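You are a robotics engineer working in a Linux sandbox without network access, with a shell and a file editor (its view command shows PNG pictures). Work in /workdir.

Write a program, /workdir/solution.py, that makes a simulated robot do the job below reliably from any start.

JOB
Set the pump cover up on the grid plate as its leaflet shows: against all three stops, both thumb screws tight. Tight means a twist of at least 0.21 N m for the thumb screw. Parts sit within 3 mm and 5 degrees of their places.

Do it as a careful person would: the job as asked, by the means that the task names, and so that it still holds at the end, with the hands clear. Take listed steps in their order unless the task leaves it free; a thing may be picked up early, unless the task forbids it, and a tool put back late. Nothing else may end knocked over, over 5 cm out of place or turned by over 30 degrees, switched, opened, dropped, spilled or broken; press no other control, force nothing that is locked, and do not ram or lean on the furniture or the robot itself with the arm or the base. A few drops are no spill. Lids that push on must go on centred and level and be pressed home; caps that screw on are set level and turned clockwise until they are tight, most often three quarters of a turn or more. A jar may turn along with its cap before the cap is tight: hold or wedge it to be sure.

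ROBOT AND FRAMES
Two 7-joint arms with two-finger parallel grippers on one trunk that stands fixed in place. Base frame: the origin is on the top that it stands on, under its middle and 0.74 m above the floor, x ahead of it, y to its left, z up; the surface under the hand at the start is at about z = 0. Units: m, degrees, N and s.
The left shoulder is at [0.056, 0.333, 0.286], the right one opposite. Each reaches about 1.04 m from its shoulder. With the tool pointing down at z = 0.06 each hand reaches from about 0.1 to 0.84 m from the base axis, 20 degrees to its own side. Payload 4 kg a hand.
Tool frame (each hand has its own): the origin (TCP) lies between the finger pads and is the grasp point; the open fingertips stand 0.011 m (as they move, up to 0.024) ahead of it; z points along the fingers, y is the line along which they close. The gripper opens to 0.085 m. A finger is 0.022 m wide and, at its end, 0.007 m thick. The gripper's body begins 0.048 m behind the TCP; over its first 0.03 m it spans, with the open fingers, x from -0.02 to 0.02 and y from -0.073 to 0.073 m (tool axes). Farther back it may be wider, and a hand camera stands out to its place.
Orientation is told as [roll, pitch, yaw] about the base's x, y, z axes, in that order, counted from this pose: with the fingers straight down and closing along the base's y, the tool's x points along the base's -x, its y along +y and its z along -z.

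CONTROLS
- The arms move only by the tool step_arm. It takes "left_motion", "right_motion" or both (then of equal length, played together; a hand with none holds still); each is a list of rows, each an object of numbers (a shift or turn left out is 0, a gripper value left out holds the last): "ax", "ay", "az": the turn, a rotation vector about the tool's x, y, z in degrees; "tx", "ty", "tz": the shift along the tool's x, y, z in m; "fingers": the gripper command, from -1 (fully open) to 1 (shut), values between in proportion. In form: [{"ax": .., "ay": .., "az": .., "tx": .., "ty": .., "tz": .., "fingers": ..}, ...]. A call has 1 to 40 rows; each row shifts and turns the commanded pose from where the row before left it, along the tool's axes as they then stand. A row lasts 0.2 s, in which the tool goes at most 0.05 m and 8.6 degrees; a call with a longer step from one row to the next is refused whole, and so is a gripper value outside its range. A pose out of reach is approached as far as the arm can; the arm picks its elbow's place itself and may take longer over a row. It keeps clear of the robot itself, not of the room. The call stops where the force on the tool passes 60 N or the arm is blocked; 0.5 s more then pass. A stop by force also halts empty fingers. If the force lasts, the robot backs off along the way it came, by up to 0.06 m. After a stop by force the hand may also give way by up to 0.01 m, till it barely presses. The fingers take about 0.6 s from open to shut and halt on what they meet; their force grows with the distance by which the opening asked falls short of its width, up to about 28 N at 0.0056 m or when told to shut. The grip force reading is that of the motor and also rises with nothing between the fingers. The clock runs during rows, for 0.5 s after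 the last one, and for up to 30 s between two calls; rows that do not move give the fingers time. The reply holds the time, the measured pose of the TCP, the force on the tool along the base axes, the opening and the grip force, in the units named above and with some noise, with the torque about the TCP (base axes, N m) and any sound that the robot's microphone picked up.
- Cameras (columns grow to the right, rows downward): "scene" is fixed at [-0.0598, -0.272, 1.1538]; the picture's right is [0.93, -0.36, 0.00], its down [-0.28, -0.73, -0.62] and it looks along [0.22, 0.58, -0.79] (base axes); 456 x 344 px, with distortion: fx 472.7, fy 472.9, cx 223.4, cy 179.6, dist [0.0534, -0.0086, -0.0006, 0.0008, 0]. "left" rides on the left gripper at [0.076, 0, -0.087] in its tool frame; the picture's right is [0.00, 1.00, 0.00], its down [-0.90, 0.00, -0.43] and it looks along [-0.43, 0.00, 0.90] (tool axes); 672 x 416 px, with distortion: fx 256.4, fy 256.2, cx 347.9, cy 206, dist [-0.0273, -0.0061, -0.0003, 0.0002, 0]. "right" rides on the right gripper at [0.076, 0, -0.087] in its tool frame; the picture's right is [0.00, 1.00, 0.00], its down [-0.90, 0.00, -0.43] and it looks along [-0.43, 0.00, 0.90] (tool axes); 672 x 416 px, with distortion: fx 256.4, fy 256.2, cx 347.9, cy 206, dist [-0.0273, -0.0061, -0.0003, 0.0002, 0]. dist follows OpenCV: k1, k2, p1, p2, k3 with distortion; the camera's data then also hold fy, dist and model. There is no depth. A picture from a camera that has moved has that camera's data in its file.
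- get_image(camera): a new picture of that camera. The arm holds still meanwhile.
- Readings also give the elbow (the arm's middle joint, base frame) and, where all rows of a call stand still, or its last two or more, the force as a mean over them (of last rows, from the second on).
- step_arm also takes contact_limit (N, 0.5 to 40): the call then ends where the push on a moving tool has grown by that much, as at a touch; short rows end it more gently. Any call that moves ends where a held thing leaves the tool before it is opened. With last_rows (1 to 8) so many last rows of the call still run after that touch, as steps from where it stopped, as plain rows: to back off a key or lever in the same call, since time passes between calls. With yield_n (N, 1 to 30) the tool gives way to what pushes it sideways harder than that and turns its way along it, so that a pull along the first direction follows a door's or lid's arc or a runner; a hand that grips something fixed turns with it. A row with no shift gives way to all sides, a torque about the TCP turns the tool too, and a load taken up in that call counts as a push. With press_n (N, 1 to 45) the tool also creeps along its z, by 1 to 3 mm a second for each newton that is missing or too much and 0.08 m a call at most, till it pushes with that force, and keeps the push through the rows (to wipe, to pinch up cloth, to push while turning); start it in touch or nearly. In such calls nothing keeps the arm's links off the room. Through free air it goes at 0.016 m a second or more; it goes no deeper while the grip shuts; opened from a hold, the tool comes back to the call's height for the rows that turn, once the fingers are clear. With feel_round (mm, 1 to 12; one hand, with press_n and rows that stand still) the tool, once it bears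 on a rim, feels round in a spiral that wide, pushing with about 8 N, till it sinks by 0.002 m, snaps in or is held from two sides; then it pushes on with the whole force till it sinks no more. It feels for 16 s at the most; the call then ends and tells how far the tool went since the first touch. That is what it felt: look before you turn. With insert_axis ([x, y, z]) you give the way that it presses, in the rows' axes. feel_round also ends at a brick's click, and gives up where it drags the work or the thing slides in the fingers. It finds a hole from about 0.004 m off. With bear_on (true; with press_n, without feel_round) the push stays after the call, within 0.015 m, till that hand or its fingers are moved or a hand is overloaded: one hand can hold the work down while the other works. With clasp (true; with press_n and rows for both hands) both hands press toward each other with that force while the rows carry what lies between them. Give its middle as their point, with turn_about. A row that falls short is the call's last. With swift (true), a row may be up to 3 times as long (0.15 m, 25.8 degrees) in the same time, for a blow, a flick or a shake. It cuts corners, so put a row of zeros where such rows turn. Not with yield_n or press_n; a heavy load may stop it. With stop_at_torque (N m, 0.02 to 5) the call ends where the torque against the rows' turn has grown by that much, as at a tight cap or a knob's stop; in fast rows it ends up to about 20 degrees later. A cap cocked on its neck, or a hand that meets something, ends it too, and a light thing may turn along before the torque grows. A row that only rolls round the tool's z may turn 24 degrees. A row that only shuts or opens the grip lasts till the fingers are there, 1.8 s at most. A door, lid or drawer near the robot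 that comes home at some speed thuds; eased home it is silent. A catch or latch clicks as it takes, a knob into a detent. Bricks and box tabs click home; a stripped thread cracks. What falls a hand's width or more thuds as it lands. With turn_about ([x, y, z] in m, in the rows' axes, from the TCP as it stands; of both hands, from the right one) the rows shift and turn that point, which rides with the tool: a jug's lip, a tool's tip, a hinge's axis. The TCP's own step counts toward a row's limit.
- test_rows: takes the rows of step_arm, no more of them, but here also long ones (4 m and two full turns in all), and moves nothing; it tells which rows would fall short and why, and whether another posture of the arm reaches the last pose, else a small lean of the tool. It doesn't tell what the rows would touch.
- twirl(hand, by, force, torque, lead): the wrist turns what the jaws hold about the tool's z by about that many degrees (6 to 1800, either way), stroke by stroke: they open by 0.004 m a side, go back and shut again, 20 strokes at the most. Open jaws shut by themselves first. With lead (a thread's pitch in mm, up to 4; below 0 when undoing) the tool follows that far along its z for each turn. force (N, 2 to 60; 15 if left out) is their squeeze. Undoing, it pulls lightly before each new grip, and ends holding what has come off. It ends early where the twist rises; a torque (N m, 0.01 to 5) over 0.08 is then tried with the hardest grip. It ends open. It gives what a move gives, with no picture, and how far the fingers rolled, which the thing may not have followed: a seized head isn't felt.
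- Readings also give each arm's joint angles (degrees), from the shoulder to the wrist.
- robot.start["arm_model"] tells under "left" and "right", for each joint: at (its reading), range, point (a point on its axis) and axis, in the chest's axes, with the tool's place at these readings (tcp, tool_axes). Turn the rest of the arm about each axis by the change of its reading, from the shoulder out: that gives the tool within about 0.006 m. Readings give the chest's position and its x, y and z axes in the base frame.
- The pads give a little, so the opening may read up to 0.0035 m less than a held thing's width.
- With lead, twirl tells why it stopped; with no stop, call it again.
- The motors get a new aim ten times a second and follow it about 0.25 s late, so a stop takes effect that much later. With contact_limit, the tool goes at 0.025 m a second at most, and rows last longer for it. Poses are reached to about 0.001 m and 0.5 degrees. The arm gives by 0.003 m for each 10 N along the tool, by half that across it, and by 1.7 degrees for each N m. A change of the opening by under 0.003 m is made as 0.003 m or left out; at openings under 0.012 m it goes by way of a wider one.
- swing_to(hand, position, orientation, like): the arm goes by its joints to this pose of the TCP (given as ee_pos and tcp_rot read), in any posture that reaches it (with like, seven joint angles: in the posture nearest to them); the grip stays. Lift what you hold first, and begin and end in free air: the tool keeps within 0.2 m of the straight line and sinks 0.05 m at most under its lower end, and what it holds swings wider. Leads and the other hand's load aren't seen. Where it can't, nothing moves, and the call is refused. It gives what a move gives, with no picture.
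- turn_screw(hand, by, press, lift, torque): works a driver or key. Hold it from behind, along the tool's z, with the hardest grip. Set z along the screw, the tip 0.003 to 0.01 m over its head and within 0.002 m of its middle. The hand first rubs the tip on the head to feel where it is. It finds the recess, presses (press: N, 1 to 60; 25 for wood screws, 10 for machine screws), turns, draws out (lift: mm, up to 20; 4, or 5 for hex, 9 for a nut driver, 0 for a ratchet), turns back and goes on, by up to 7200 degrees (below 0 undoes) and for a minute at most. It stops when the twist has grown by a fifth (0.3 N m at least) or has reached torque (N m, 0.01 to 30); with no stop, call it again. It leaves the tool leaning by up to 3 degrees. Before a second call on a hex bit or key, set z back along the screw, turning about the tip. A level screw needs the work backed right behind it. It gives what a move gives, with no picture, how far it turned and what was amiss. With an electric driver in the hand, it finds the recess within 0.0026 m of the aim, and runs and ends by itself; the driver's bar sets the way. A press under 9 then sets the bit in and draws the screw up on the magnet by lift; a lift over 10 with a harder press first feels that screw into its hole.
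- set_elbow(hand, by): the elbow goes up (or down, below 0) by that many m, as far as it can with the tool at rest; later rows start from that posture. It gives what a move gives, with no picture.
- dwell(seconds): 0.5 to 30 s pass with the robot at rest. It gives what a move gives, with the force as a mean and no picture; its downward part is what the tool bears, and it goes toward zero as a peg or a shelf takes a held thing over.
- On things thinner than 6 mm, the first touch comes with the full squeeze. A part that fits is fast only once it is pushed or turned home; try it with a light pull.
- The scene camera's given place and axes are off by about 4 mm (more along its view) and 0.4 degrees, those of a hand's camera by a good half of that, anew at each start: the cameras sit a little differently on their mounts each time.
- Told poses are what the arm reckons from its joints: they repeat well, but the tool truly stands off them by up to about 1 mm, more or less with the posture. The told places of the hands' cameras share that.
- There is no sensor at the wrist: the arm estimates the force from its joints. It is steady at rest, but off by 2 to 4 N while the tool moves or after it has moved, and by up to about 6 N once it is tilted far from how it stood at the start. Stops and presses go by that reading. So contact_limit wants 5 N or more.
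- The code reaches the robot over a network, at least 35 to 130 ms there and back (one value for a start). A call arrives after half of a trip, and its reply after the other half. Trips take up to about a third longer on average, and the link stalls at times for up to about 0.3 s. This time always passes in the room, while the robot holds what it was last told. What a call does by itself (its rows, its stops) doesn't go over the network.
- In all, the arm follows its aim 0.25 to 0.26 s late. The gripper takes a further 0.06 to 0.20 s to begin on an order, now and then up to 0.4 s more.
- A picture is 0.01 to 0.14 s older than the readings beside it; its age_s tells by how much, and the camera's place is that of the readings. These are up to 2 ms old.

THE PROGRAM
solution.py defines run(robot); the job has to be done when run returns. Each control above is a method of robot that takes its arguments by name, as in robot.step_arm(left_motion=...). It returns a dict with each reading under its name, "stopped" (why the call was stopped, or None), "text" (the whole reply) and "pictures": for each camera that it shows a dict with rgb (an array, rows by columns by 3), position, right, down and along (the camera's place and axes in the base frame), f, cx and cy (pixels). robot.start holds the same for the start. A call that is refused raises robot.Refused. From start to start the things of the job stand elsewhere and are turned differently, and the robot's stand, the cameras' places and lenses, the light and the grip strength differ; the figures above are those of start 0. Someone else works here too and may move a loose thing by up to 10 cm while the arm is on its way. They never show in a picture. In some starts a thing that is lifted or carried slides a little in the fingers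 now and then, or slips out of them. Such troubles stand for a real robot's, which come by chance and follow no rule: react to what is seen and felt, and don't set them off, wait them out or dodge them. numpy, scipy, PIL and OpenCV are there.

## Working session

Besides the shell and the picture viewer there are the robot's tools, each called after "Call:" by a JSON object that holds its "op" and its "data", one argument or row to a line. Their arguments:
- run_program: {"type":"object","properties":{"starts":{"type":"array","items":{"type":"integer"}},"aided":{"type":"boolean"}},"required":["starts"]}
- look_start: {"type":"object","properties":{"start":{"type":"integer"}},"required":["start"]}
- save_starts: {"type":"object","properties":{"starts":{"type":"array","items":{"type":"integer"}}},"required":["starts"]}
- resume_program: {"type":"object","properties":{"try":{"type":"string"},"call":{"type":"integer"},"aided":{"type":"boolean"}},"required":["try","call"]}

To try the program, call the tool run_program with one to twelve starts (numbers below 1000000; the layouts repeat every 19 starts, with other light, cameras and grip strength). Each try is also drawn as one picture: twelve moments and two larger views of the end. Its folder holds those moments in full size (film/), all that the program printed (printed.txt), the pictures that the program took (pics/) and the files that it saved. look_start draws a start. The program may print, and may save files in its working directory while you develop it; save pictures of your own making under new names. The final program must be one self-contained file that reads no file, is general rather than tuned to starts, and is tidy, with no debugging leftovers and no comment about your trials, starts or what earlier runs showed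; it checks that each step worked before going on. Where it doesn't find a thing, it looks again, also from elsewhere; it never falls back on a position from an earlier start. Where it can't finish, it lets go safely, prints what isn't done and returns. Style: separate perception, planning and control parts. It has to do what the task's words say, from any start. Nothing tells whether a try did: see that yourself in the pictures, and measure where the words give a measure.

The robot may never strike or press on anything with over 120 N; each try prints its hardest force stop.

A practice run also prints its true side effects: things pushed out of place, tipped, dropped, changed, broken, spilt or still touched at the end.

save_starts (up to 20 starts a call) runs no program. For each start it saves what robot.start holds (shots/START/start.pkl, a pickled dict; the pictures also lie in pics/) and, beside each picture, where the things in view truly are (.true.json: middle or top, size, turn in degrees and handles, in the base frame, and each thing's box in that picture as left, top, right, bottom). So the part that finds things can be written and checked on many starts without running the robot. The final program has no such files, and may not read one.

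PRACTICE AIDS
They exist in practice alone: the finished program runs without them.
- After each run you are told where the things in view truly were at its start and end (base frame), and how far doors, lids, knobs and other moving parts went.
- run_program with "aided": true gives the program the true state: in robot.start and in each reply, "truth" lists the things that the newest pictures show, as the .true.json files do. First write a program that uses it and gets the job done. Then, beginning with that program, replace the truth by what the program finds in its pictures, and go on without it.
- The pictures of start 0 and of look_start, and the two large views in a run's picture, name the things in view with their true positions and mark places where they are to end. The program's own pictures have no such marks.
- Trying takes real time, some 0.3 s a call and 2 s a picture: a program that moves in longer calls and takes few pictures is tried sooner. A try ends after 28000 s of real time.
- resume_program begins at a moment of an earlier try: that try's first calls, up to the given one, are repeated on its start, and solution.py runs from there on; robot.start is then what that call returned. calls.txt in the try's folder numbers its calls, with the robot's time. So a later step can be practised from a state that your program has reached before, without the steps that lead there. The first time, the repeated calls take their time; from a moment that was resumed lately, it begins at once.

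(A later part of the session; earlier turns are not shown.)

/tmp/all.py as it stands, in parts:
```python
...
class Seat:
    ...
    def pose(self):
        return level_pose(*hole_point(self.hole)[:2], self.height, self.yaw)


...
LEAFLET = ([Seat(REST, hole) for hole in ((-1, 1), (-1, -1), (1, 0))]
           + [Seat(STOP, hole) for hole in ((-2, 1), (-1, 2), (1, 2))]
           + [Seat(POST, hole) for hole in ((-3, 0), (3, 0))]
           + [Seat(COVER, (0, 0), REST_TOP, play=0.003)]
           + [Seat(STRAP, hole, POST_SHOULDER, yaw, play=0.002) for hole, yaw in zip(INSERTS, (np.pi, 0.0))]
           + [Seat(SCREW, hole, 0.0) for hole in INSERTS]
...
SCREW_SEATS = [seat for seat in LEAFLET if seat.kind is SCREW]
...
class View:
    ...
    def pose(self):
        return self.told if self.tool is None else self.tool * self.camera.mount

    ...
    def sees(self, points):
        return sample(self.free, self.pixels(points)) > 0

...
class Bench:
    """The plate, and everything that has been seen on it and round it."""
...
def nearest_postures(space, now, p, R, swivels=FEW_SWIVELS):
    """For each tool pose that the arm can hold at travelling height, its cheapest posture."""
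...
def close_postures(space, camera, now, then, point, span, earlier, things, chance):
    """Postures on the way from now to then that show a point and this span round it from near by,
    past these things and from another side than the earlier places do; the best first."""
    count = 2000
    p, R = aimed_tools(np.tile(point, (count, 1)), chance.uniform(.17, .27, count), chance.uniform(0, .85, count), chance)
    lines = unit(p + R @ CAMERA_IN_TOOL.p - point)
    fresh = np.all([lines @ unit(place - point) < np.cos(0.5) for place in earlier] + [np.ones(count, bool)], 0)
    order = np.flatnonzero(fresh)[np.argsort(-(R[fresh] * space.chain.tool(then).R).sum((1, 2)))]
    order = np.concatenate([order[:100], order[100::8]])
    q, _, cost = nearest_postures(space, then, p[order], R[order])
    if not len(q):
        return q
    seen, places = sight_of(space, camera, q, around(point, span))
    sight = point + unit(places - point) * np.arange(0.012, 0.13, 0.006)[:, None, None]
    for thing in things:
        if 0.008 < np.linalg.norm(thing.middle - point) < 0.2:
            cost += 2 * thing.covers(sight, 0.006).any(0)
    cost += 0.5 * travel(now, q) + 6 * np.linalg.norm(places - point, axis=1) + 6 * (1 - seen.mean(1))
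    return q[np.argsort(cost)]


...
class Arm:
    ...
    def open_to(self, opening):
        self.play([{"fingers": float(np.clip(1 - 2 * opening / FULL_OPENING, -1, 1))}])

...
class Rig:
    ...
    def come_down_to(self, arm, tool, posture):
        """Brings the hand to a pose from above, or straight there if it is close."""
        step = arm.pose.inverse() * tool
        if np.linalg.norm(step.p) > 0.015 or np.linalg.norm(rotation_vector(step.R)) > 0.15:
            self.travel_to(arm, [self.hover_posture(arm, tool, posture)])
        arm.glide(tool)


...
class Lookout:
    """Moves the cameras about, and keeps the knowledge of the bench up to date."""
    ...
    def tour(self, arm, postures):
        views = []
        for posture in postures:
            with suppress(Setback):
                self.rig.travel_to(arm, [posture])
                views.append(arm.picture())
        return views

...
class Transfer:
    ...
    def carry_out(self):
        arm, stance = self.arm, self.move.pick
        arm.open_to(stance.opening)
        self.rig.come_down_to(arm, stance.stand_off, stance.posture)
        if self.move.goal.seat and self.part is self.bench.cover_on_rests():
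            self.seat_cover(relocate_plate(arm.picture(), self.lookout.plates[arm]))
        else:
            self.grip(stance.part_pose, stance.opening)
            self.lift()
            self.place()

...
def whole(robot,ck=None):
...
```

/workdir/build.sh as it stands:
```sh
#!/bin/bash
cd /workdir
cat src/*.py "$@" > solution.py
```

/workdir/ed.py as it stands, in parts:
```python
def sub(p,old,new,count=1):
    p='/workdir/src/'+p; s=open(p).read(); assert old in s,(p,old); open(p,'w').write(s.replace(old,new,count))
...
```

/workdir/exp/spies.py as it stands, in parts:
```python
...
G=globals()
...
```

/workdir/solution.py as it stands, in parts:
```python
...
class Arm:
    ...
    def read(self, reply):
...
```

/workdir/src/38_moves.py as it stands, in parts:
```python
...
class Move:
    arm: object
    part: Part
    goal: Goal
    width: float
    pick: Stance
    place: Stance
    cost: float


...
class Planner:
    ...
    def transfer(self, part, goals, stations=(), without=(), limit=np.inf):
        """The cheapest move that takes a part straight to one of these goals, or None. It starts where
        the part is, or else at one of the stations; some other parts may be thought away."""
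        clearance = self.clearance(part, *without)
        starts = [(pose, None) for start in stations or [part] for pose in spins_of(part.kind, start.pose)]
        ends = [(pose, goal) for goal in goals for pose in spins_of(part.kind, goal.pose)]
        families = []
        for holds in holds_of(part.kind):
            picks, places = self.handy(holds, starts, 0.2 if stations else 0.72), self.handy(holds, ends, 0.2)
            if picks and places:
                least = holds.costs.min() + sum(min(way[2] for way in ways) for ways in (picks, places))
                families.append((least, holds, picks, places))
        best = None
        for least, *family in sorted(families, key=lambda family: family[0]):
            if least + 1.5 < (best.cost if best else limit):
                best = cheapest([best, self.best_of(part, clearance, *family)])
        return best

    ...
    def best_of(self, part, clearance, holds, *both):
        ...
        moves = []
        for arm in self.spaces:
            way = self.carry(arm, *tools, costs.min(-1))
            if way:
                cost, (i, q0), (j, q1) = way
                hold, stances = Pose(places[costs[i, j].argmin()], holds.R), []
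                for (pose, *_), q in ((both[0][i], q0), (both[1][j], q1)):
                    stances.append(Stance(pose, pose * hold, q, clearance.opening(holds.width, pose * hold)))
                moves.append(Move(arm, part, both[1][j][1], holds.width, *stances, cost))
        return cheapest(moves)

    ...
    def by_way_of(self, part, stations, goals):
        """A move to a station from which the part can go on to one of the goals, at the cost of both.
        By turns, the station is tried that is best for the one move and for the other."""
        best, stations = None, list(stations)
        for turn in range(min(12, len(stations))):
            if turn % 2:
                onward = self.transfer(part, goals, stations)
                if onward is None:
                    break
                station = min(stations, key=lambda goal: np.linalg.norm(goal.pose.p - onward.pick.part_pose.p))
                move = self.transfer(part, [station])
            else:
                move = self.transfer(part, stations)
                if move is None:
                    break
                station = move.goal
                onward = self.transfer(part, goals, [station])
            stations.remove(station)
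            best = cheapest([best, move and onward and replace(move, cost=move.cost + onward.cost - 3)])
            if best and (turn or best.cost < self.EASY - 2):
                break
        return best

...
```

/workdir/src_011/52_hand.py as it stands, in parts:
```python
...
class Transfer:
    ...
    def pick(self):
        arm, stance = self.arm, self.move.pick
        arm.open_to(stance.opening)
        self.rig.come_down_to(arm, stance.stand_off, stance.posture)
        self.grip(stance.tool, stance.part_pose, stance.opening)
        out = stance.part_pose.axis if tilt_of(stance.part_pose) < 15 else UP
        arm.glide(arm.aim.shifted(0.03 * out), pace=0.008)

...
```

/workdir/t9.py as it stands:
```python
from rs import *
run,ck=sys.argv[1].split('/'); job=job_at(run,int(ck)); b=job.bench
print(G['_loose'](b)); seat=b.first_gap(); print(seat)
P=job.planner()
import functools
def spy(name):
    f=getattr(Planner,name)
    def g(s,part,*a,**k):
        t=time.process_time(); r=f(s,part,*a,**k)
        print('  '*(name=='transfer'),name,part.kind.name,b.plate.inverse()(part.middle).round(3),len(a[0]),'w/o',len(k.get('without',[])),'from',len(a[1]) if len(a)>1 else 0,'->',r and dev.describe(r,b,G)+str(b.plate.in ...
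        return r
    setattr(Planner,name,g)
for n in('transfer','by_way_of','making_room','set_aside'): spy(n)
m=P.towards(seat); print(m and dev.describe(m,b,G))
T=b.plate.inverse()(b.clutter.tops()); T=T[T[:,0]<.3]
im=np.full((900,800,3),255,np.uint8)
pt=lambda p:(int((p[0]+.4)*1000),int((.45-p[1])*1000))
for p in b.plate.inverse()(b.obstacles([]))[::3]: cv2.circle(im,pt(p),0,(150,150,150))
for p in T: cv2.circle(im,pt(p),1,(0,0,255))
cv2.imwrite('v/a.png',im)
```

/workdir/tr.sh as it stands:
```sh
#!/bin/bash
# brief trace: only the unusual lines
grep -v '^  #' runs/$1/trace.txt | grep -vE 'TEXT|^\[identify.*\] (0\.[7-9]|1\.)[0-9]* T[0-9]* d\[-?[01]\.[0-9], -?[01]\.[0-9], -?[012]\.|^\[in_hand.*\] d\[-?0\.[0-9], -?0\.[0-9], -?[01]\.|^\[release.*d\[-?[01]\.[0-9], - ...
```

```bash
cd /workdir && cat > e1.py <<'EOF'
from ed import *
sub('38_moves.py','''    arm: object
    part: Part
    goal: Goal
''','''    arm: object
    part: Part
    source: object      # the part itself, or the station that it is thought to be at
    goal: Goal
''')
sub('38_moves.py','starts = [(pose, None) for start','starts = [(pose, start) for start')
sub('38_moves.py','Move(arm, part, both[1][j][1], holds.width','Move(arm, part, both[0][i][1], both[1][j][1], holds.width')
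sub('38_moves.py','''                station = min(stations, key=lambda goal: np.linalg.norm(goal.pose.p - onward.pick.part_pose.p))
''','''                station = onward.source
''')
EOF
PYTHONPATH=. python e1.py; OMP_NUM_THREADS=1 python t9.py 016_start29/403 2>&1 | tail -7;  awk '/^== CK 102/,/^== CK 147/' runs/016_start30/trace.txt | cut -c1-200 | head -16;  awk '/^== CK 320/,/^== CK 365/' runs/016_start30/trace.txt | cut -c1-200 | head -50
```

```text
   transfer strap [-0.33  -0.046 -0.005] 48 w/o 0 from 1 -> None 0.2s
   transfer strap [-0.33  -0.046 -0.005] 48 w/o 0 from 47 -> r strap (-0.330,-0.046) T90 -> bench w72 lean -45/45 gap 8.0/8.0 cost 8.5[-0.278  0.144 -0.016] 4.1s
   transfer strap [-0.33  -0.046 -0.005] 1 w/o 0 from 0 -> None 0.3s
   transfer strap [-0.33  -0.046 -0.005] 46 w/o 0 from 0 -> r strap (-0.330,-0.046) T90 -> bench w12 lean 28/30 gap 8.0/8.0 cost 5.2[-0.276  0.134 -0.006] 3.0s
   transfer strap [-0.33  -0.046 -0.005] 48 w/o 0 from 1 -> r strap (-0.330,-0.046) T90 -> bench w72 lean -30/60 gap 8.0/7.5 cost 9.9[-0.282  0.136 -0.016] 0.9s
 by_way_of strap [-0.33  -0.046 -0.005] 48 w/o 0 from 48 -> r strap (-0.330,-0.046) T90 -> bench w12 lean 28/30 gap 8.0/8.0 cost 12.1[-0.276  0.134 -0.006] 11.7s
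r strap (-0.330,-0.046) T90 -> bench w12 lean 28/30 gap 8.0/8.0 cost 12.1
== CK 102 rest at hole (1, 0)
[towards 15.9s] l rest (-0.304,-0.192) T0 -> bench w20 lean 60/-30 gap 6.5/8.0 cost 11.0
  #103 step_ l t251 1 [-5.5, -0.2, -20.2]   -> [255.3, 143.5, 142.9] [-0.1, -14.9, 164.7] F[-1.0, 0.0, -0.0] o35.2
  #104 step_ l t252 1 [0.0, 0.0, 0.0] [0.23]  -> [255.2, 143.4, 142.6] [-0.1, -15.0, 164.6] F[-0.0, 0.0, -0.0] o32.4
  #105 swing l t256     -> [240.1, 309.4, 165.1] [-33.6, 2.3, -95.1] F[-2.0, 1.0, 0.0] o32.4
  #106 swing l t260     -> [158.9, 422.9, 134.8] [0.0, 59.7, 0.0] F[-0.0, 1.0, 2.0] o32.4
  #107 step_ l t262 3 [-55.4, 0.0, 32.0]   -> [158.5, 423.5, 70.3] [-0.1, 60.2, -0.1] F[-1.0, 1.0, 1.0] o32.4
  #108 img left
[identify 0.0s] NONE
  #109 step_ l t263 3 [55.7, -0.0, -31.4]   -> [158.1, 424.1, 134.6] [0.1, 60.0, 0.1] F[0.0, 2.0, 1.0] o32.4
  #110 swing l t266     -> [189.6, 399.5, 147.6] [31.1, 23.8, 36.4] F[-2.0, 0.0, 0.0] o32.4
  #111 img left
[search_near 0.0s] stop [-301, -12, -8] T90; stop [-102, -188, 15] T0; stop [-150, -37, 16] T0;  post [208, 132, 11] T0;  post [159, 114, 11] T0; cover [-7, 155, -8] T0; strap [-211, 157, -10] T0; str
  #112 swing l t271     -> [359.7, 396.3, 600.2] [22.9, -33.9, -36.8] F[0.0, -0.0, -1.0] o32.4
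  #113 swing r t278     -> [203.1, -45.8, 245.2] [10.3, 10.7, 127.6] F[0.0, -2.0, -1.0] o35.2
  #114 img right
== CK 320 rest at hole (1, 0)
[towards 9.2s] l rest (-0.303,-0.191) T0 -> bench w20 lean -45/45 gap 6.5/8.0 cost 14.1
  #321 swing l t827     -> [137.7, 223.5, 144.4] [17.5, 25.4, -16.2] F[-2.0, -0.0, 0.0] o32.4
  #322 swing l t830     -> [185.9, 421.1, 151.8] [29.1, 22.1, 45.5] F[-2.0, -0.0, 0.0] o32.4
  #323 img left
  #324 step_ l t831 1 [0.0, 0.0, 0.0] [0.23]  -> [185.8, 420.7, 151.7] [29.1, 22.1, 45.3] F[-2.0, -0.0, 1.0] o32.4
  #325 swing l t838     -> [144.6, 423.0, 138.6] [-0.1, -45.1, 179.9] F[-1.0, -0.0, 1.0] o32.4
  #326 step_ l t839 2 [38.0, 0.0, 38.0]   -> [144.2, 422.7, 84.1] [-0.1, -45.4, 179.9] F[-2.0, -1.0, 2.0] o32.4
  #327 img left
[identify 0.3s] 0.50 T0 d[-4.4, 1.7, -3.8] r[-0.0, 0.0, -3.8]
[sighted 1.6s] l rest (-0.305,-0.196) T0 -> bench w20 lean -45/45 gap 5.5/8.0 cost 11.9
  #328 step_ l t841 1 [0.0, 0.0, 0.0] [0.28]  -> [144.5, 422.6, 84.5] [-0.1, -45.0, 179.8] F[-2.0, -0.0, 2.0] o32.4
  #329 step_ l t842 1 [-3.2, -1.7, 3.0]   -> [141.1, 424.1, 85.5] [-0.1, -45.0, 179.9] F[-1.0, 0.0, 2.0] o32.4
  #330 step_ l t848 28 [0.0, 0.0, 80.0]  {'contact_limit': 7.0} -> [86.7, 424.3, 30.9] [-0.1, -45.0, 179.8] F[-1.0, 1.0, 1.0] o32.4
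  #331 step_ l t849 1 [0.0, 0.0, 0.0] [0.28]  -> [86.8, 424.3, 30.9] [-0.1, -45.0, 179.8] F[-1.0, 1.0, 1.0] o32.4
  #332 step_ l t851 6 [0.0, 0.0, -80.0]   -> [143.5, 424.8, 87.4] [-0.1, -45.0, 179.8] F[-2.0, 0.0, 2.0] o32.4
  #333 step_ l t852 1 [-0.3, 0.3, 3.5]   -> [140.6, 423.8, 85.5] [-0.1, -45.1, -179.7] F[-2.0, -1.0, 1.0] o32.4
PRINT Setback: the hand met something on its way to a rest.
  #334 step_ l t853 2 [-38.2, 0.7, -37.9]   -> [140.4, 423.9, 139.8] [-0.2, -44.7, -179.7] F[-1.0, 1.0, 1.0] o32.4
  #335 swing l t854     -> [140.0, 414.0, 150.3] [-10.4, -34.3, -163.6] F[-2.0, -0.0, 1.0] o32.4
  #336 img left
  #337 swing l t857     -> [145.8, 416.9, 161.5] [15.2, -29.5, 137.4] F[-2.0, 0.0, 1.0] o32.4
  #338 swing l t858     -> [150.5, 412.0, 165.5] [24.0, -19.5, 99.3] F[-0.0, 0.0, 0.0] o32.4
  #339 img left
[search_near 0.3s] stop [-300, -12, -8] T90; stop [-150, -36, 15] T0; stop [-102, -188, 15] T0;  post [160, 114, 12] T0;  post [209, 133, 12] T0; cover [-7, 156, -8] T0; strap [-211, 156, -10] T0; str
== CK 339 rest at hole (1, 0)
[towards 9.7s] l rest (-0.304,-0.194) T0 -> bench w20 lean -45/45 gap 6.0/8.0 cost 16.2
  #340 swing l t875     -> [155.8, 405.9, 177.4] [-32.3, -15.7, -145.2] F[-2.0, 0.0, 1.0] o32.4
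  #341 swing l t881     -> [173.4, 346.8, 139.1] [14.8, 37.9, -16.4] F[-3.0, -0.0, 2.0] o32.4
  #342 img left
  #343 step_ l t882 1 [0.0, 0.0, 0.0] [0.26]  -> [173.5, 346.9, 139.1] [14.8, 37.9, -16.4] F[-3.0, -0.0, 1.0] o32.4
  #344 step_ l t883 1 [3.1, 1.2, -3.3]   -> [173.5, 346.9, 143.2] [14.7, 37.8, -16.4] F[-3.0, -0.0, 1.0] o32.4
  #345 swing l t890     -> [180.4, 389.7, 145.5] [-41.6, -0.3, -113.3] F[-3.0, -0.0, 2.0] o32.4
  #346 swing l t895     -> [142.8, 423.6, 138.8] [-0.3, -45.1, -179.8] F[-3.0, -0.0, 1.0] o32.4
  #347 step_ l t896 2 [38.2, 0.0, 38.2]   -> [142.1, 423.8, 84.5] [-0.2, -45.3, -179.7] F[-2.0, 0.0, 1.0] o32.4
  #348 img left
[identify 0.5s] 0.70 T0 d[1.4, -0.9, 2.5] r[0.0, -0.0, 15.0]
[sighted 2.5s] l rest (-0.303,-0.193) T0 -> bench w20 lean -45/45 gap 6.5/8.0 cost 13.2
  #349 step_ l t898 1 [0.0, 0.0, 0.0] [0.23]  -> [142.1, 423.8, 84.6] [-0.3, -45.1, -179.7] F[-2.0, 0.0, 2.0] o32.4
  #350 step_ l t899 1 [0.6, 0.9, -1.3]   -> [144.3, 422.8, 85.5] [-0.3, -45.1, -179.7] F[-2.0, -1.0, 1.0] o32.4
  #351 step_ l t905 28 [-0.0, 0.0, 80.0]  {'contact_limit': 7.0} -> [88.9, 423.0, 30.3] [-0.3, -45.1, -179.7] F[-1.0, 0.0, 1.0] o32.4
  #352 step_ l t906 1 [0.0, 0.0, 0.0] [1.0]  -> [88.9, 422.9, 30.2] [-0.3, -45.1, -179.7] F[-1.0, 0.0, 1.0] o20.0
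  #353 img left
[in_hand 0.0s] d[-0.3, 0.1, -0.1] r[-0.0, 0.0, 0.1] like 0.52 agree 0.33
  #354 step_ l t909 9 [-21.2, 0.0, -21.2]  {'contact_limit': 16.0} -> [89.4, 422.9, 60.8] [-0.2, -45.1, -179.7] F[-2.0, 1.0, 1.0] o20.0
  #355 step_ l t910 3 [-61.9, -0.0, -64.9]   -> [91.0, 422.9, 150.7] [-0.3, -45.1, -179.7] F[-1.0, 1.0, 1.0] o20.0
  #356 step_ l t911 1 [0.6, 0.0, 2.8]   -> [89.5, 423.3, 148.2] [-0.3, -45.1, -179.7] F[-1.0, 1.0, 1.0] o20.0
  #357 swing l t916     -> [236.6, 269.6, 237.9] [7.1, 3.4, 69.1] F[-1.0, -1.0, -0.0] o20.0
  #358 swing l t920     -> [107.4, 116.2, 148.7] [0.1, 45.0, -29.7] F[-1.0, -0.0, 0.0] o20.0
  #359 step_ l t922 3 [-59.9, -0.2, 60.2]   -> [107.2, 116.4, 63.2] [0.1, 45.1, -29.7] F[-2.0, -0.0, 1.0] o20.0
```

```bash
cd /workdir && cat > e1.py <<'EOF'
from ed import *
sub('34_views.py','''    order = np.concatenate([order[:100], order[100::8]])
    q, _, cost = nearest_postures(space, then, p[order], R[order])
    if not len(q):
''','''    for some in (np.concatenate([order[:100], order[100::8]]), order):
        q, _, cost = nearest_postures(space, then, p[some], R[some])
        if len(q) >= 10:
            break
    if not len(q):
''')
sub('54_job.py','''            arm.open_to(stance.opening)
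            rig.come_down_to(arm, stance.stand_off, stance.posture)
''','''            arm.open_to(stance.opening)
            if not any(view.sees(part.middle) for view in views):
                views = self.lookout.tour(arm, [hover])
            rig.come_down_to(arm, stance.stand_off, stance.posture)
''')
EOF
PYTHONPATH=. python e1.py; cat exp/all.py exp/e20.py; cat exp/spies.py | head -120
```

```text
def run(robot): whole(robot)

def run(robot):
    if robot.start['time']==0: return whole(robot)
    Job.threaded=set(SCREW_SEATS)
    pi=Bench.part_in
    def part_in(s,seat):
        if seat is LEAFLET[10] and SCREW_SEATS[1] in Job.threaded and not part_in.done: return None
        if seat is LEAFLET[10] and not part_in.done:
            part_in.done=not pi(s,SCREW_SEATS[1])
            return None
        return pi(s,seat)
    part_in.done=False
    Bench.part_in=part_in
    whole(robot,'013_start5/440')

import sys; sys.path.insert(0,'/workdir'); import dev
G=globals()
def _d(a,b,k):
    c=np.zeros(3) if k.flat else k.middle
    return f"d{np.round((a(c)-b(c))*1e3,1).tolist()} r{np.round(np.degrees(rotation_vector(a.R@b.R.T)),1).tolist()}"
def _state(b):
    out=[]
    for seat in LEAFLET:
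        p=b.part_in(seat)
        if p:
            s,t=misfit(p.kind,b.plate.inverse()*p.pose,seat.pose); out.append(f"{p.kind.name[-5:]}{np.round(s*1e3,1).tolist()}{t:.1f}".replace(' ',''))
    return ' '.join(out)
def _loose(b): return '; '.join(f"{p.kind.name[-5:]} {np.round(b.plate.inverse()(p.middle)*1e3).astype(int).tolist()} T{tilt_of(p.pose):.0f}" for p in b.loose())+f" missing {[k.name for k in b.missing()]}"
def install():
    S=dev.spy
    S(Planner,'towards',lambda m,s,seat: dev.describe(m,s.bench,G) if m else 'NONE')
    S(Job,'sighted',lambda m,s,m0: dev.describe(m,s.bench,G) if m else 'NONE')
    S(G,'in_hand',lambda r,k,held,v,d: 'NONE' if r is None else _d(r,held,k)+f" like {likeness(k,v.tool*r,v.with_free(v.free*0+1))[1]:.2f} agree {support(k,v.tool*r,v.with_free(v.free*0+1)) or 0:.2f}")
    S(G,'identify',lambda r,k,pt,v,b,e=(): e and (f"{r[1]:.2f} T{tilt_of(r[0]):.0f} "+_d(r[0],e[0],k) if r[0] else 'NONE'))
    S(Bench,'review',lambda r,s,*a: r and 'GONE '+str([(p.kind.name,p.middle.round(3).tolist()) for p in r]))
    S(Bench,'take_stock',lambda r,s,v: f"{len(v)} views, {len(s.holders)} holders; "+_loose(s))
    S(Bench,'search_near',lambda r,s,*a: _loose(s))
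    S(Lookout,'inspect',lambda r,s,a: _state(s.bench))
    S(Transfer,'release',lambda r,s,p: 'ended '+_d(s.part.pose,s.move.place.part_pose,s.kind))
    S(Lookout,'calibrate',lambda r,s,a,v: f"{a.side} {a in s.plates and (s.plates[a].p.round(4).tolist(),round(float(np.degrees(s.plates[a].yaw)),2))} mount {_d(a.camera.mount,CAMERA_IN_TOOL,PLATE)}")
    S(G,'bearing_on_stops',lambda r,c: str((r*1e3).round(2)))
    S(G,'still_there',lambda r,k,p,v: f"{k.name} NONE" if r is None else filling(k,r,v)+agreement(k,r,v)<1.3 and f"{k.name} "+_d(r,p,k)+f" like {filling(k,r,v):.2f} agree {agreement(k,r,v):.2f}")
    import builtins
    import traceback
    def _print(*a):
        dev.trace('PRINT',*a); builtins.print(*a)
        e=sys.exc_info()[1]
        if e is not None and not isinstance(e,(Setback,Failure)): dev.trace('CRASH',traceback.format_exc())
    G['print']=_print
    adv=Job.advance
    def advance(s): dev.checkpoint(s,G,str(s.bench.first_gap())); adv(s)
    Job.advance=advance
_run=run
def whole(robot,ck=None):
    install(); robot=dev.Traced(robot)
    if not ck: return _run(robot)
    robot.n=int(ck.split('/')[-1]); job=dev.restore(f'/workdir/runs/{ck.split("/")[0]}/ck/{robot.n}.gz',G,robot)
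    for a in job.rig.arms: a.read(robot.start)
    survey=Lookout.survey
    def skip(s): Lookout.survey=survey
    Lookout.survey=skip; G['Rig'],G['Job']=(lambda r:job.rig),(lambda r:job)
    _run(robot)
```

```bash
cd /workdir && grep '^== CK' runs/016_start15/trace.txt | tail -8; cat > exp/e20.py <<'EOF'

def run(robot):
    pi=Bench.part_in
    def part_in(s,seat):
        if seat is LEAFLET[10] and not part_in.done:
            part_in.done=not pi(s,SCREW_SEATS[1])
            if not part_in.done: return None
        return pi(s,seat)
    part_in.done=False
    Bench.part_in=part_in
    whole(robot,'016_start15/CKN')
EOF
```

```text
== CK 424 thumb screw at hole (-2, 0)
== CK 449 thumb screw at hole (2, 0)
== CK 459 thumb screw at hole (2, 0)
== CK 485 tower at hole (-3, 2)
== CK 531 tower at hole (-3, 2)
== CK 542 tower at hole (-3, 2)
== CK 563 tower at hole (3, 2)
== CK 584 None
```

```bash
cd /workdir && sed -i 's/CKN/542/' exp/e20.py && ./build.sh exp/spies.py exp/e20.py && python -c "compile(open('solution.py').read(),'s','exec')"
```

```text
(no output)
```

Call:
{"op": "resume_program", "data": {
  "try": "016_start15",
  "call": 542,
  "aided": true
}}

```text
start 15: the program ran to its end; ended at 1325 s after 1 calls; force stops 0; side effects: none; picture: runs/017_start15/film.png
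truly, at the start (base frame, m): blue rest middle [0.502, 0.256, 0.017], turned 170.0 degrees; blue rest middle [0.306, 0.216, 0.017], turned 94.0 degrees; blue rest middle [0.152, 0.083, 0.017], turned 122.0 degrees; red stop middle [0.214, 0.236, 0.008], turned 95.0 degrees; red stop middle [0.2, 0.407, 0.026], turned 79.0 degrees; red stop middle [0.473, 0.183, 0.026], turned -103.0 degrees; cast pump cover middle [0.475, 0.07, 0.017], turned -90.0 degrees; green heel post middle [0.48, -0.175, 0.026], turned -50.0 degrees; target tower middle [0.456, -0.072, 0.041], turned 41.0 degrees; clamp strap middle [0.404, 0.113, 0.006], turned 91.0 degrees; green heel post middle [0.182, -0.112, 0.026], turned -176.0 degrees; target tower middle [0.469, -0.017, 0.041], turned -15.0 degrees; clamp strap middle [0.439, -0.047, 0.006], turned 95.0 degrees; thumb screw middle [0.236, -0.068, 0.01], turned -70.0 degrees; thumb screw middle [0.172, -0.186, 0.01], turned -90.0 degrees; rest and stop holder middle [0.323, 0.29, 0.01], turned -90.0 degrees
truly, at the end (base frame, m): blue rest middle [0.343, 0.1, 0.019], turned 169.0 degrees; blue rest middle [0.283, 0.1, 0.019], turned 95.0 degrees; blue rest middle [0.313, 0.04, 0.019], turned 106.0 degrees; red stop middle [0.373, 0.04, 0.029], turned 174.0 degrees; red stop middle [0.374, 0.1, 0.029], turned 153.0 degrees; red stop middle [0.343, 0.131, 0.029], turned -87.0 degrees; cast pump cover middle [0.319, 0.072, 0.053], turned -90.0 degrees; green heel post middle [0.313, -0.02, 0.029], turned -35.0 degrees; target tower middle [0.253, -0.02, 0.044], turned 90.0 degrees; clamp strap middle [0.313, 0.133, 0.05], turned 90.0 degrees; green heel post middle [0.313, 0.16, 0.029], turned -116.0 degrees; target tower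 middle [0.469, -0.017, 0.041], turned -15.0 degrees; clamp strap middle [0.312, 0.006, 0.05], turned -88.0 degrees; thumb screw middle [0.313, 0.01, 0.045], turned 156.0 degrees; thumb screw middle [0.313, 0.13, 0.045], turned 162.0 degrees
The pump cover is not set up: Can't pickle <class '<run_path>.Job'>: import of module '<run_path>' failed.
Not in place: strap at hole (2, 0), tower at hole (-3, 2), tower at hole (3, 2).
```

```bash
cd /workdir && python - <<'EOF'
s=open('exp/spies.py').read()
s=s.replace("""    Lookout.survey=skip; G['Rig'],G['Job']=(lambda r:job.rig),(lambda r:job)
""","""    Lookout.survey=skip; real=Rig,Job
    def the_job(r):
        G['Rig'],G['Job']=real; return job
    G['Rig'],G['Job']=(lambda r:job.rig),the_job
""")
open('exp/spies.py','w').write(s)
EOF
./build.sh exp/spies.py exp/e20.py
```

```text
(no output)
```

Call:
{"op": "resume_program", "data": {
  "try": "016_start15",
  "call": 542,
  "aided": true
}}

```text
start 15: the program ran to its end; ended at 2043 s after 178 calls; force stops 0; side effects: none; picture: runs/018_start15/film.png
truly, at the start (base frame, m): blue rest middle [0.502, 0.256, 0.017], turned 170.0 degrees; blue rest middle [0.306, 0.216, 0.017], turned 94.0 degrees; blue rest middle [0.152, 0.083, 0.017], turned 122.0 degrees; red stop middle [0.214, 0.236, 0.008], turned 95.0 degrees; red stop middle [0.2, 0.407, 0.026], turned 79.0 degrees; red stop middle [0.473, 0.183, 0.026], turned -103.0 degrees; cast pump cover middle [0.475, 0.07, 0.017], turned -90.0 degrees; green heel post middle [0.48, -0.175, 0.026], turned -50.0 degrees; target tower middle [0.456, -0.072, 0.041], turned 41.0 degrees; clamp strap middle [0.404, 0.113, 0.006], turned 91.0 degrees; green heel post middle [0.182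, -0.112, 0.026], turned -176.0 degrees; target tower middle [0.469, -0.017, 0.041], turned -15.0 degrees; clamp strap middle [0.439, -0.047, 0.006], turned 95.0 degrees; thumb screw middle [0.236, -0.068, 0.01], turned -70.0 degrees; thumb screw middle [0.172, -0.186, 0.01], turned -90.0 degrees; rest and stop holder middle [0.323, 0.29, 0.01], turned -90.0 degrees
truly, at the end (base frame, m): blue rest middle [0.283, 0.1, 0.019], turned 95.0 degrees; blue rest middle [0.313, 0.04, 0.019], turned 106.0 degrees; red stop middle [0.373, 0.04, 0.029], turned 173.0 degrees; red stop middle [0.374, 0.1, 0.029], turned 152.0 degrees; red stop middle [0.343, 0.131, 0.029], turned -87.0 degrees; cast pump cover middle [0.319, 0.072, 0.053], turned -91.0 degrees; green heel post middle [0.313, -0.02, 0.029], turned -34.0 degrees; target tower middle [0.373, -0.02, 0.044], turned 30.0 degrees; clamp strap middle [0.313, 0.133, 0.05], turned 91.0 degrees; target tower middle [0.373, 0.16, 0.044], turned 30.0 degrees; clamp strap middle [0.313, 0.007, 0.05], turned -89.0 degrees; thumb screw middle [0.313, 0.01, 0.045], turned 23.0 degrees; thumb screw middle [0.313, 0.13, 0.045], turned 153.0 degrees
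The pump cover is set up.
```

```bash
cd /workdir; ./tr.sh 018_start15 250; grep -E 'twirl' runs/018_start15/trace.txt | cut -c1-330
```

```text
542 > r thumb screw (0.060,0.000) T0 -> (0,-2) w28 lean 0/0 gap 8.0/8.0 cost 1.8
[identify 0.8s] 0.87 T0 d[-0.0,-0.1,4.6] r[0.0,-0.0,-10.3]
[search_near 0.1s] strap [64,0,34] T2; tower [87,156,44]; tower [90,-59,46] T0 missing []
[inspect 4.4s] stop[-0.6,0.5,0.4]2.3 stop[-0.3,0.7,0.0]2.1 stop[-0.3,0.6,-0.3]1.9 post[0.0,0.3,0.6]0.2 post[-0.0,0.3,0.7]0.5 cover[-1.4,1.2,-0.2]0.2 strap[0.6,-0.2,0.3]0.3 screw[0.0,0.1,-5.0]0.4 screw[0.1,0.2,0.1]0.0
562 > r thumb screw (0.060,0.000) T0 -> (0,-2) w28 lean -0/0 gap 8.0/8.0 cost 1.6
[search_near 0.1s] screw [0,-60,44]; tower [87,156,44]; tower [90,-59,46] T0 missing []
[inspect 3.4s] stop[-0.7,0.5,0.2]2.4 stop[-0.3,0.8,-0.0]1.9 stop[-0.5,0.6,0.3]1.6 post[0.0,0.3,0.6]0.2 post[-0.0,0.3,0.7]0.5 cover[-1.6,1.1,-0.1]0.2 strap[0.4,-0.4,0.0]0.5 strap[-0.5,0.0,-0.3]1.5 screw[-0.4,0.1,-5.2]0.0
592 > r thumb screw (0.000,-0.060) T0 -> (2,0) w28 lean 0/0 gap 8.0/8.0 cost 1.6
[identify 0.0s] NONE
[search_near 0.1s] tower [87,156,44]; tower [90,-59,46] T0 missing []
[inspect 4.3s] stop[-0.7,0.5,-0.2]2.1 stop[-0.0,0.6,0.1]2.1 stop[-0.4,0.5,0.0]1.5 post[0.0,0.3,0.6]0.2 post[-0.0,0.3,0.7]0.5 cover[-1.3,1.1,-0.3]0.3 strap[0.6,-0.0,0.1]0.6 strap[-0.1,0.1,-0.1]2.0 screw[-0.1,0.1,-5.1]0.0 screw[0.1,0.1,-0.4]0.0
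[identify 0.0s] NONE
[identify 0.5s] 0.69 T0 d[0.2,0.6,-0.4] r[-0.1,-0.2,-0.3]
[search_near 0.1s] tower [87,156,44]; tower [90,-59,46] T0 missing []
[inspect 3.2s] stop[-1.0,0.4,0.2]3.1 stop[-0.2,1.1,0.0]2.9 stop[-0.4,0.5,-0.3]1.4 post[0.0,0.3,0.6]0.2 post[-0.0,0.3,0.7]0.5 cover[-1.9,1.2,-0.6]0.6 strap[0.9,0.3,0.0]1.5 strap[-0.5,-0.6,-0.8]1.9 screw[-0.1,0.2,-5.5]0.4 screw[0.3,0.2,-4.3]0.3
666 > r tower (0.087,0.156) T0 -> (-3,2) w26 lean -0/0 gap 8.0/8.0 cost 1.3
[still_there 0.1s] tower d[0.4,0.3,-0.1] r[0.0,0.1,0.2] like 0.78 agree 0.25
688 > r tower (0.090,-0.059) T0 -> (3,2) w26 lean -0/0 gap 8.0/8.0 cost 1.5
[still_there 0.0s] tower d[-0.5,-0.1,0.1] r[-0.1,-0.5,-0.1] like 0.76 agree 0.52
[still_there 0.1s] tower d[0.4,0.0,-0.1] r[0.2,-0.3,-0.8] like 0.59 agree 0.65
[identify 0.9s] 0.63 T0 d[0.4,0.1,-0.1] r[0.1,-0.1,118.8]
[identify 0.0s] NONE
[search_near 0.1s]  missing []
[inspect 6.3s] stop[-1.3,0.6,0.4]2.8 stop[-0.2,1.3,0.3]2.7 stop[-0.4,0.7,-0.2]1.0 post[0.0,0.3,0.6]0.2 post[-0.0,0.3,0.7]0.5 cover[-1.9,1.3,-0.4]0.5 strap[0.8,0.3,-0.2]1.3 strap[-0.5,-1.2,-1.1]1.7 screw[-0.1,0.2,-5.4]0.0 screw[-0.0,0.2,-5.3]0.0 tower
PRINT The pump cover is set up.
  #549 twirl r t1401    {'by': -1800.0, 'force': 25, 'lead': -1.25, 'torque': 0.66} -> [312.8, 10.1, 91.4] [0.4, 0.1, -90.4] F[1.0, 1.0, -0.0] o41.6
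  #550 twirl r t1470    {'by': -1590.0, 'force': 25, 'lead': -1.25, 'torque': 0.66} -> [313.3, 9.5, 93.8] [-0.1, 0.5, -90.1] F[0.0, 1.0, -0.0] o41.6
  #551 twirl r t1489    {'by': -870.0, 'force': 25, 'lead': -1.25, 'torque': 0.66} -> [313.6, 9.2, 98.3] [-0.3, 0.4, -90.4] F[1.0, 0.0, -1.0] o27.7 STOP it has come off its thread and is still held
  #630 twirl r t1688    {'by': 1800.0, 'force': 25, 'lead': 1.25, 'torque': 0.33} -> [312.5, 129.4, 84.7] [0.0, 0.1, 49.7] F[2.0, 2.0, 0.0] o41.6 STOP the twist at the wrist rose to the torque asked for
  #638 twirl r t1762    {'by': 1800.0, 'force': 25, 'lead': 1.25, 'torque': 0.33} -> [313.1, 9.1, 90.1] [-0.4, 0.3, -89.9] F[2.0, 1.0, -0.0] o41.6
  #639 twirl r t1829    {'by': 1530.0, 'force': 25, 'lead': 1.25, 'torque': 0.33} -> [312.9, 9.9, 87.7] [0.2, 0.4, 76.4] F[0.0, 0.0, 1.0] o41.6 STOP the twist at the wrist rose to the torque asked for
  #647 twirl r t1916    {'by': 1800.0, 'force': 25, 'lead': 1.25, 'torque': 0.33} -> [312.6, 129.7, 84.2] [-0.1, 0.2, -179.3] F[1.0, 2.0, 0.0] o41.6 STOP the twist at the wrist rose to the torque asked for
  #655 twirl r t1939    {'by': 1800.0, 'force': 25, 'lead': 1.25, 'torque': 0.33} -> [313.3, 9.9, 93.4] [0.1, -0.1, 166.3] F[1.0, 1.0, 1.0] o41.9 STOP the twist at the wrist rose to the torque asked for
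```

```bash
cd /workdir && ./build.sh exp/spies.py exp/all.py && rm -rf src_016b && cp -r src src_019
```

```text
(no output)
```

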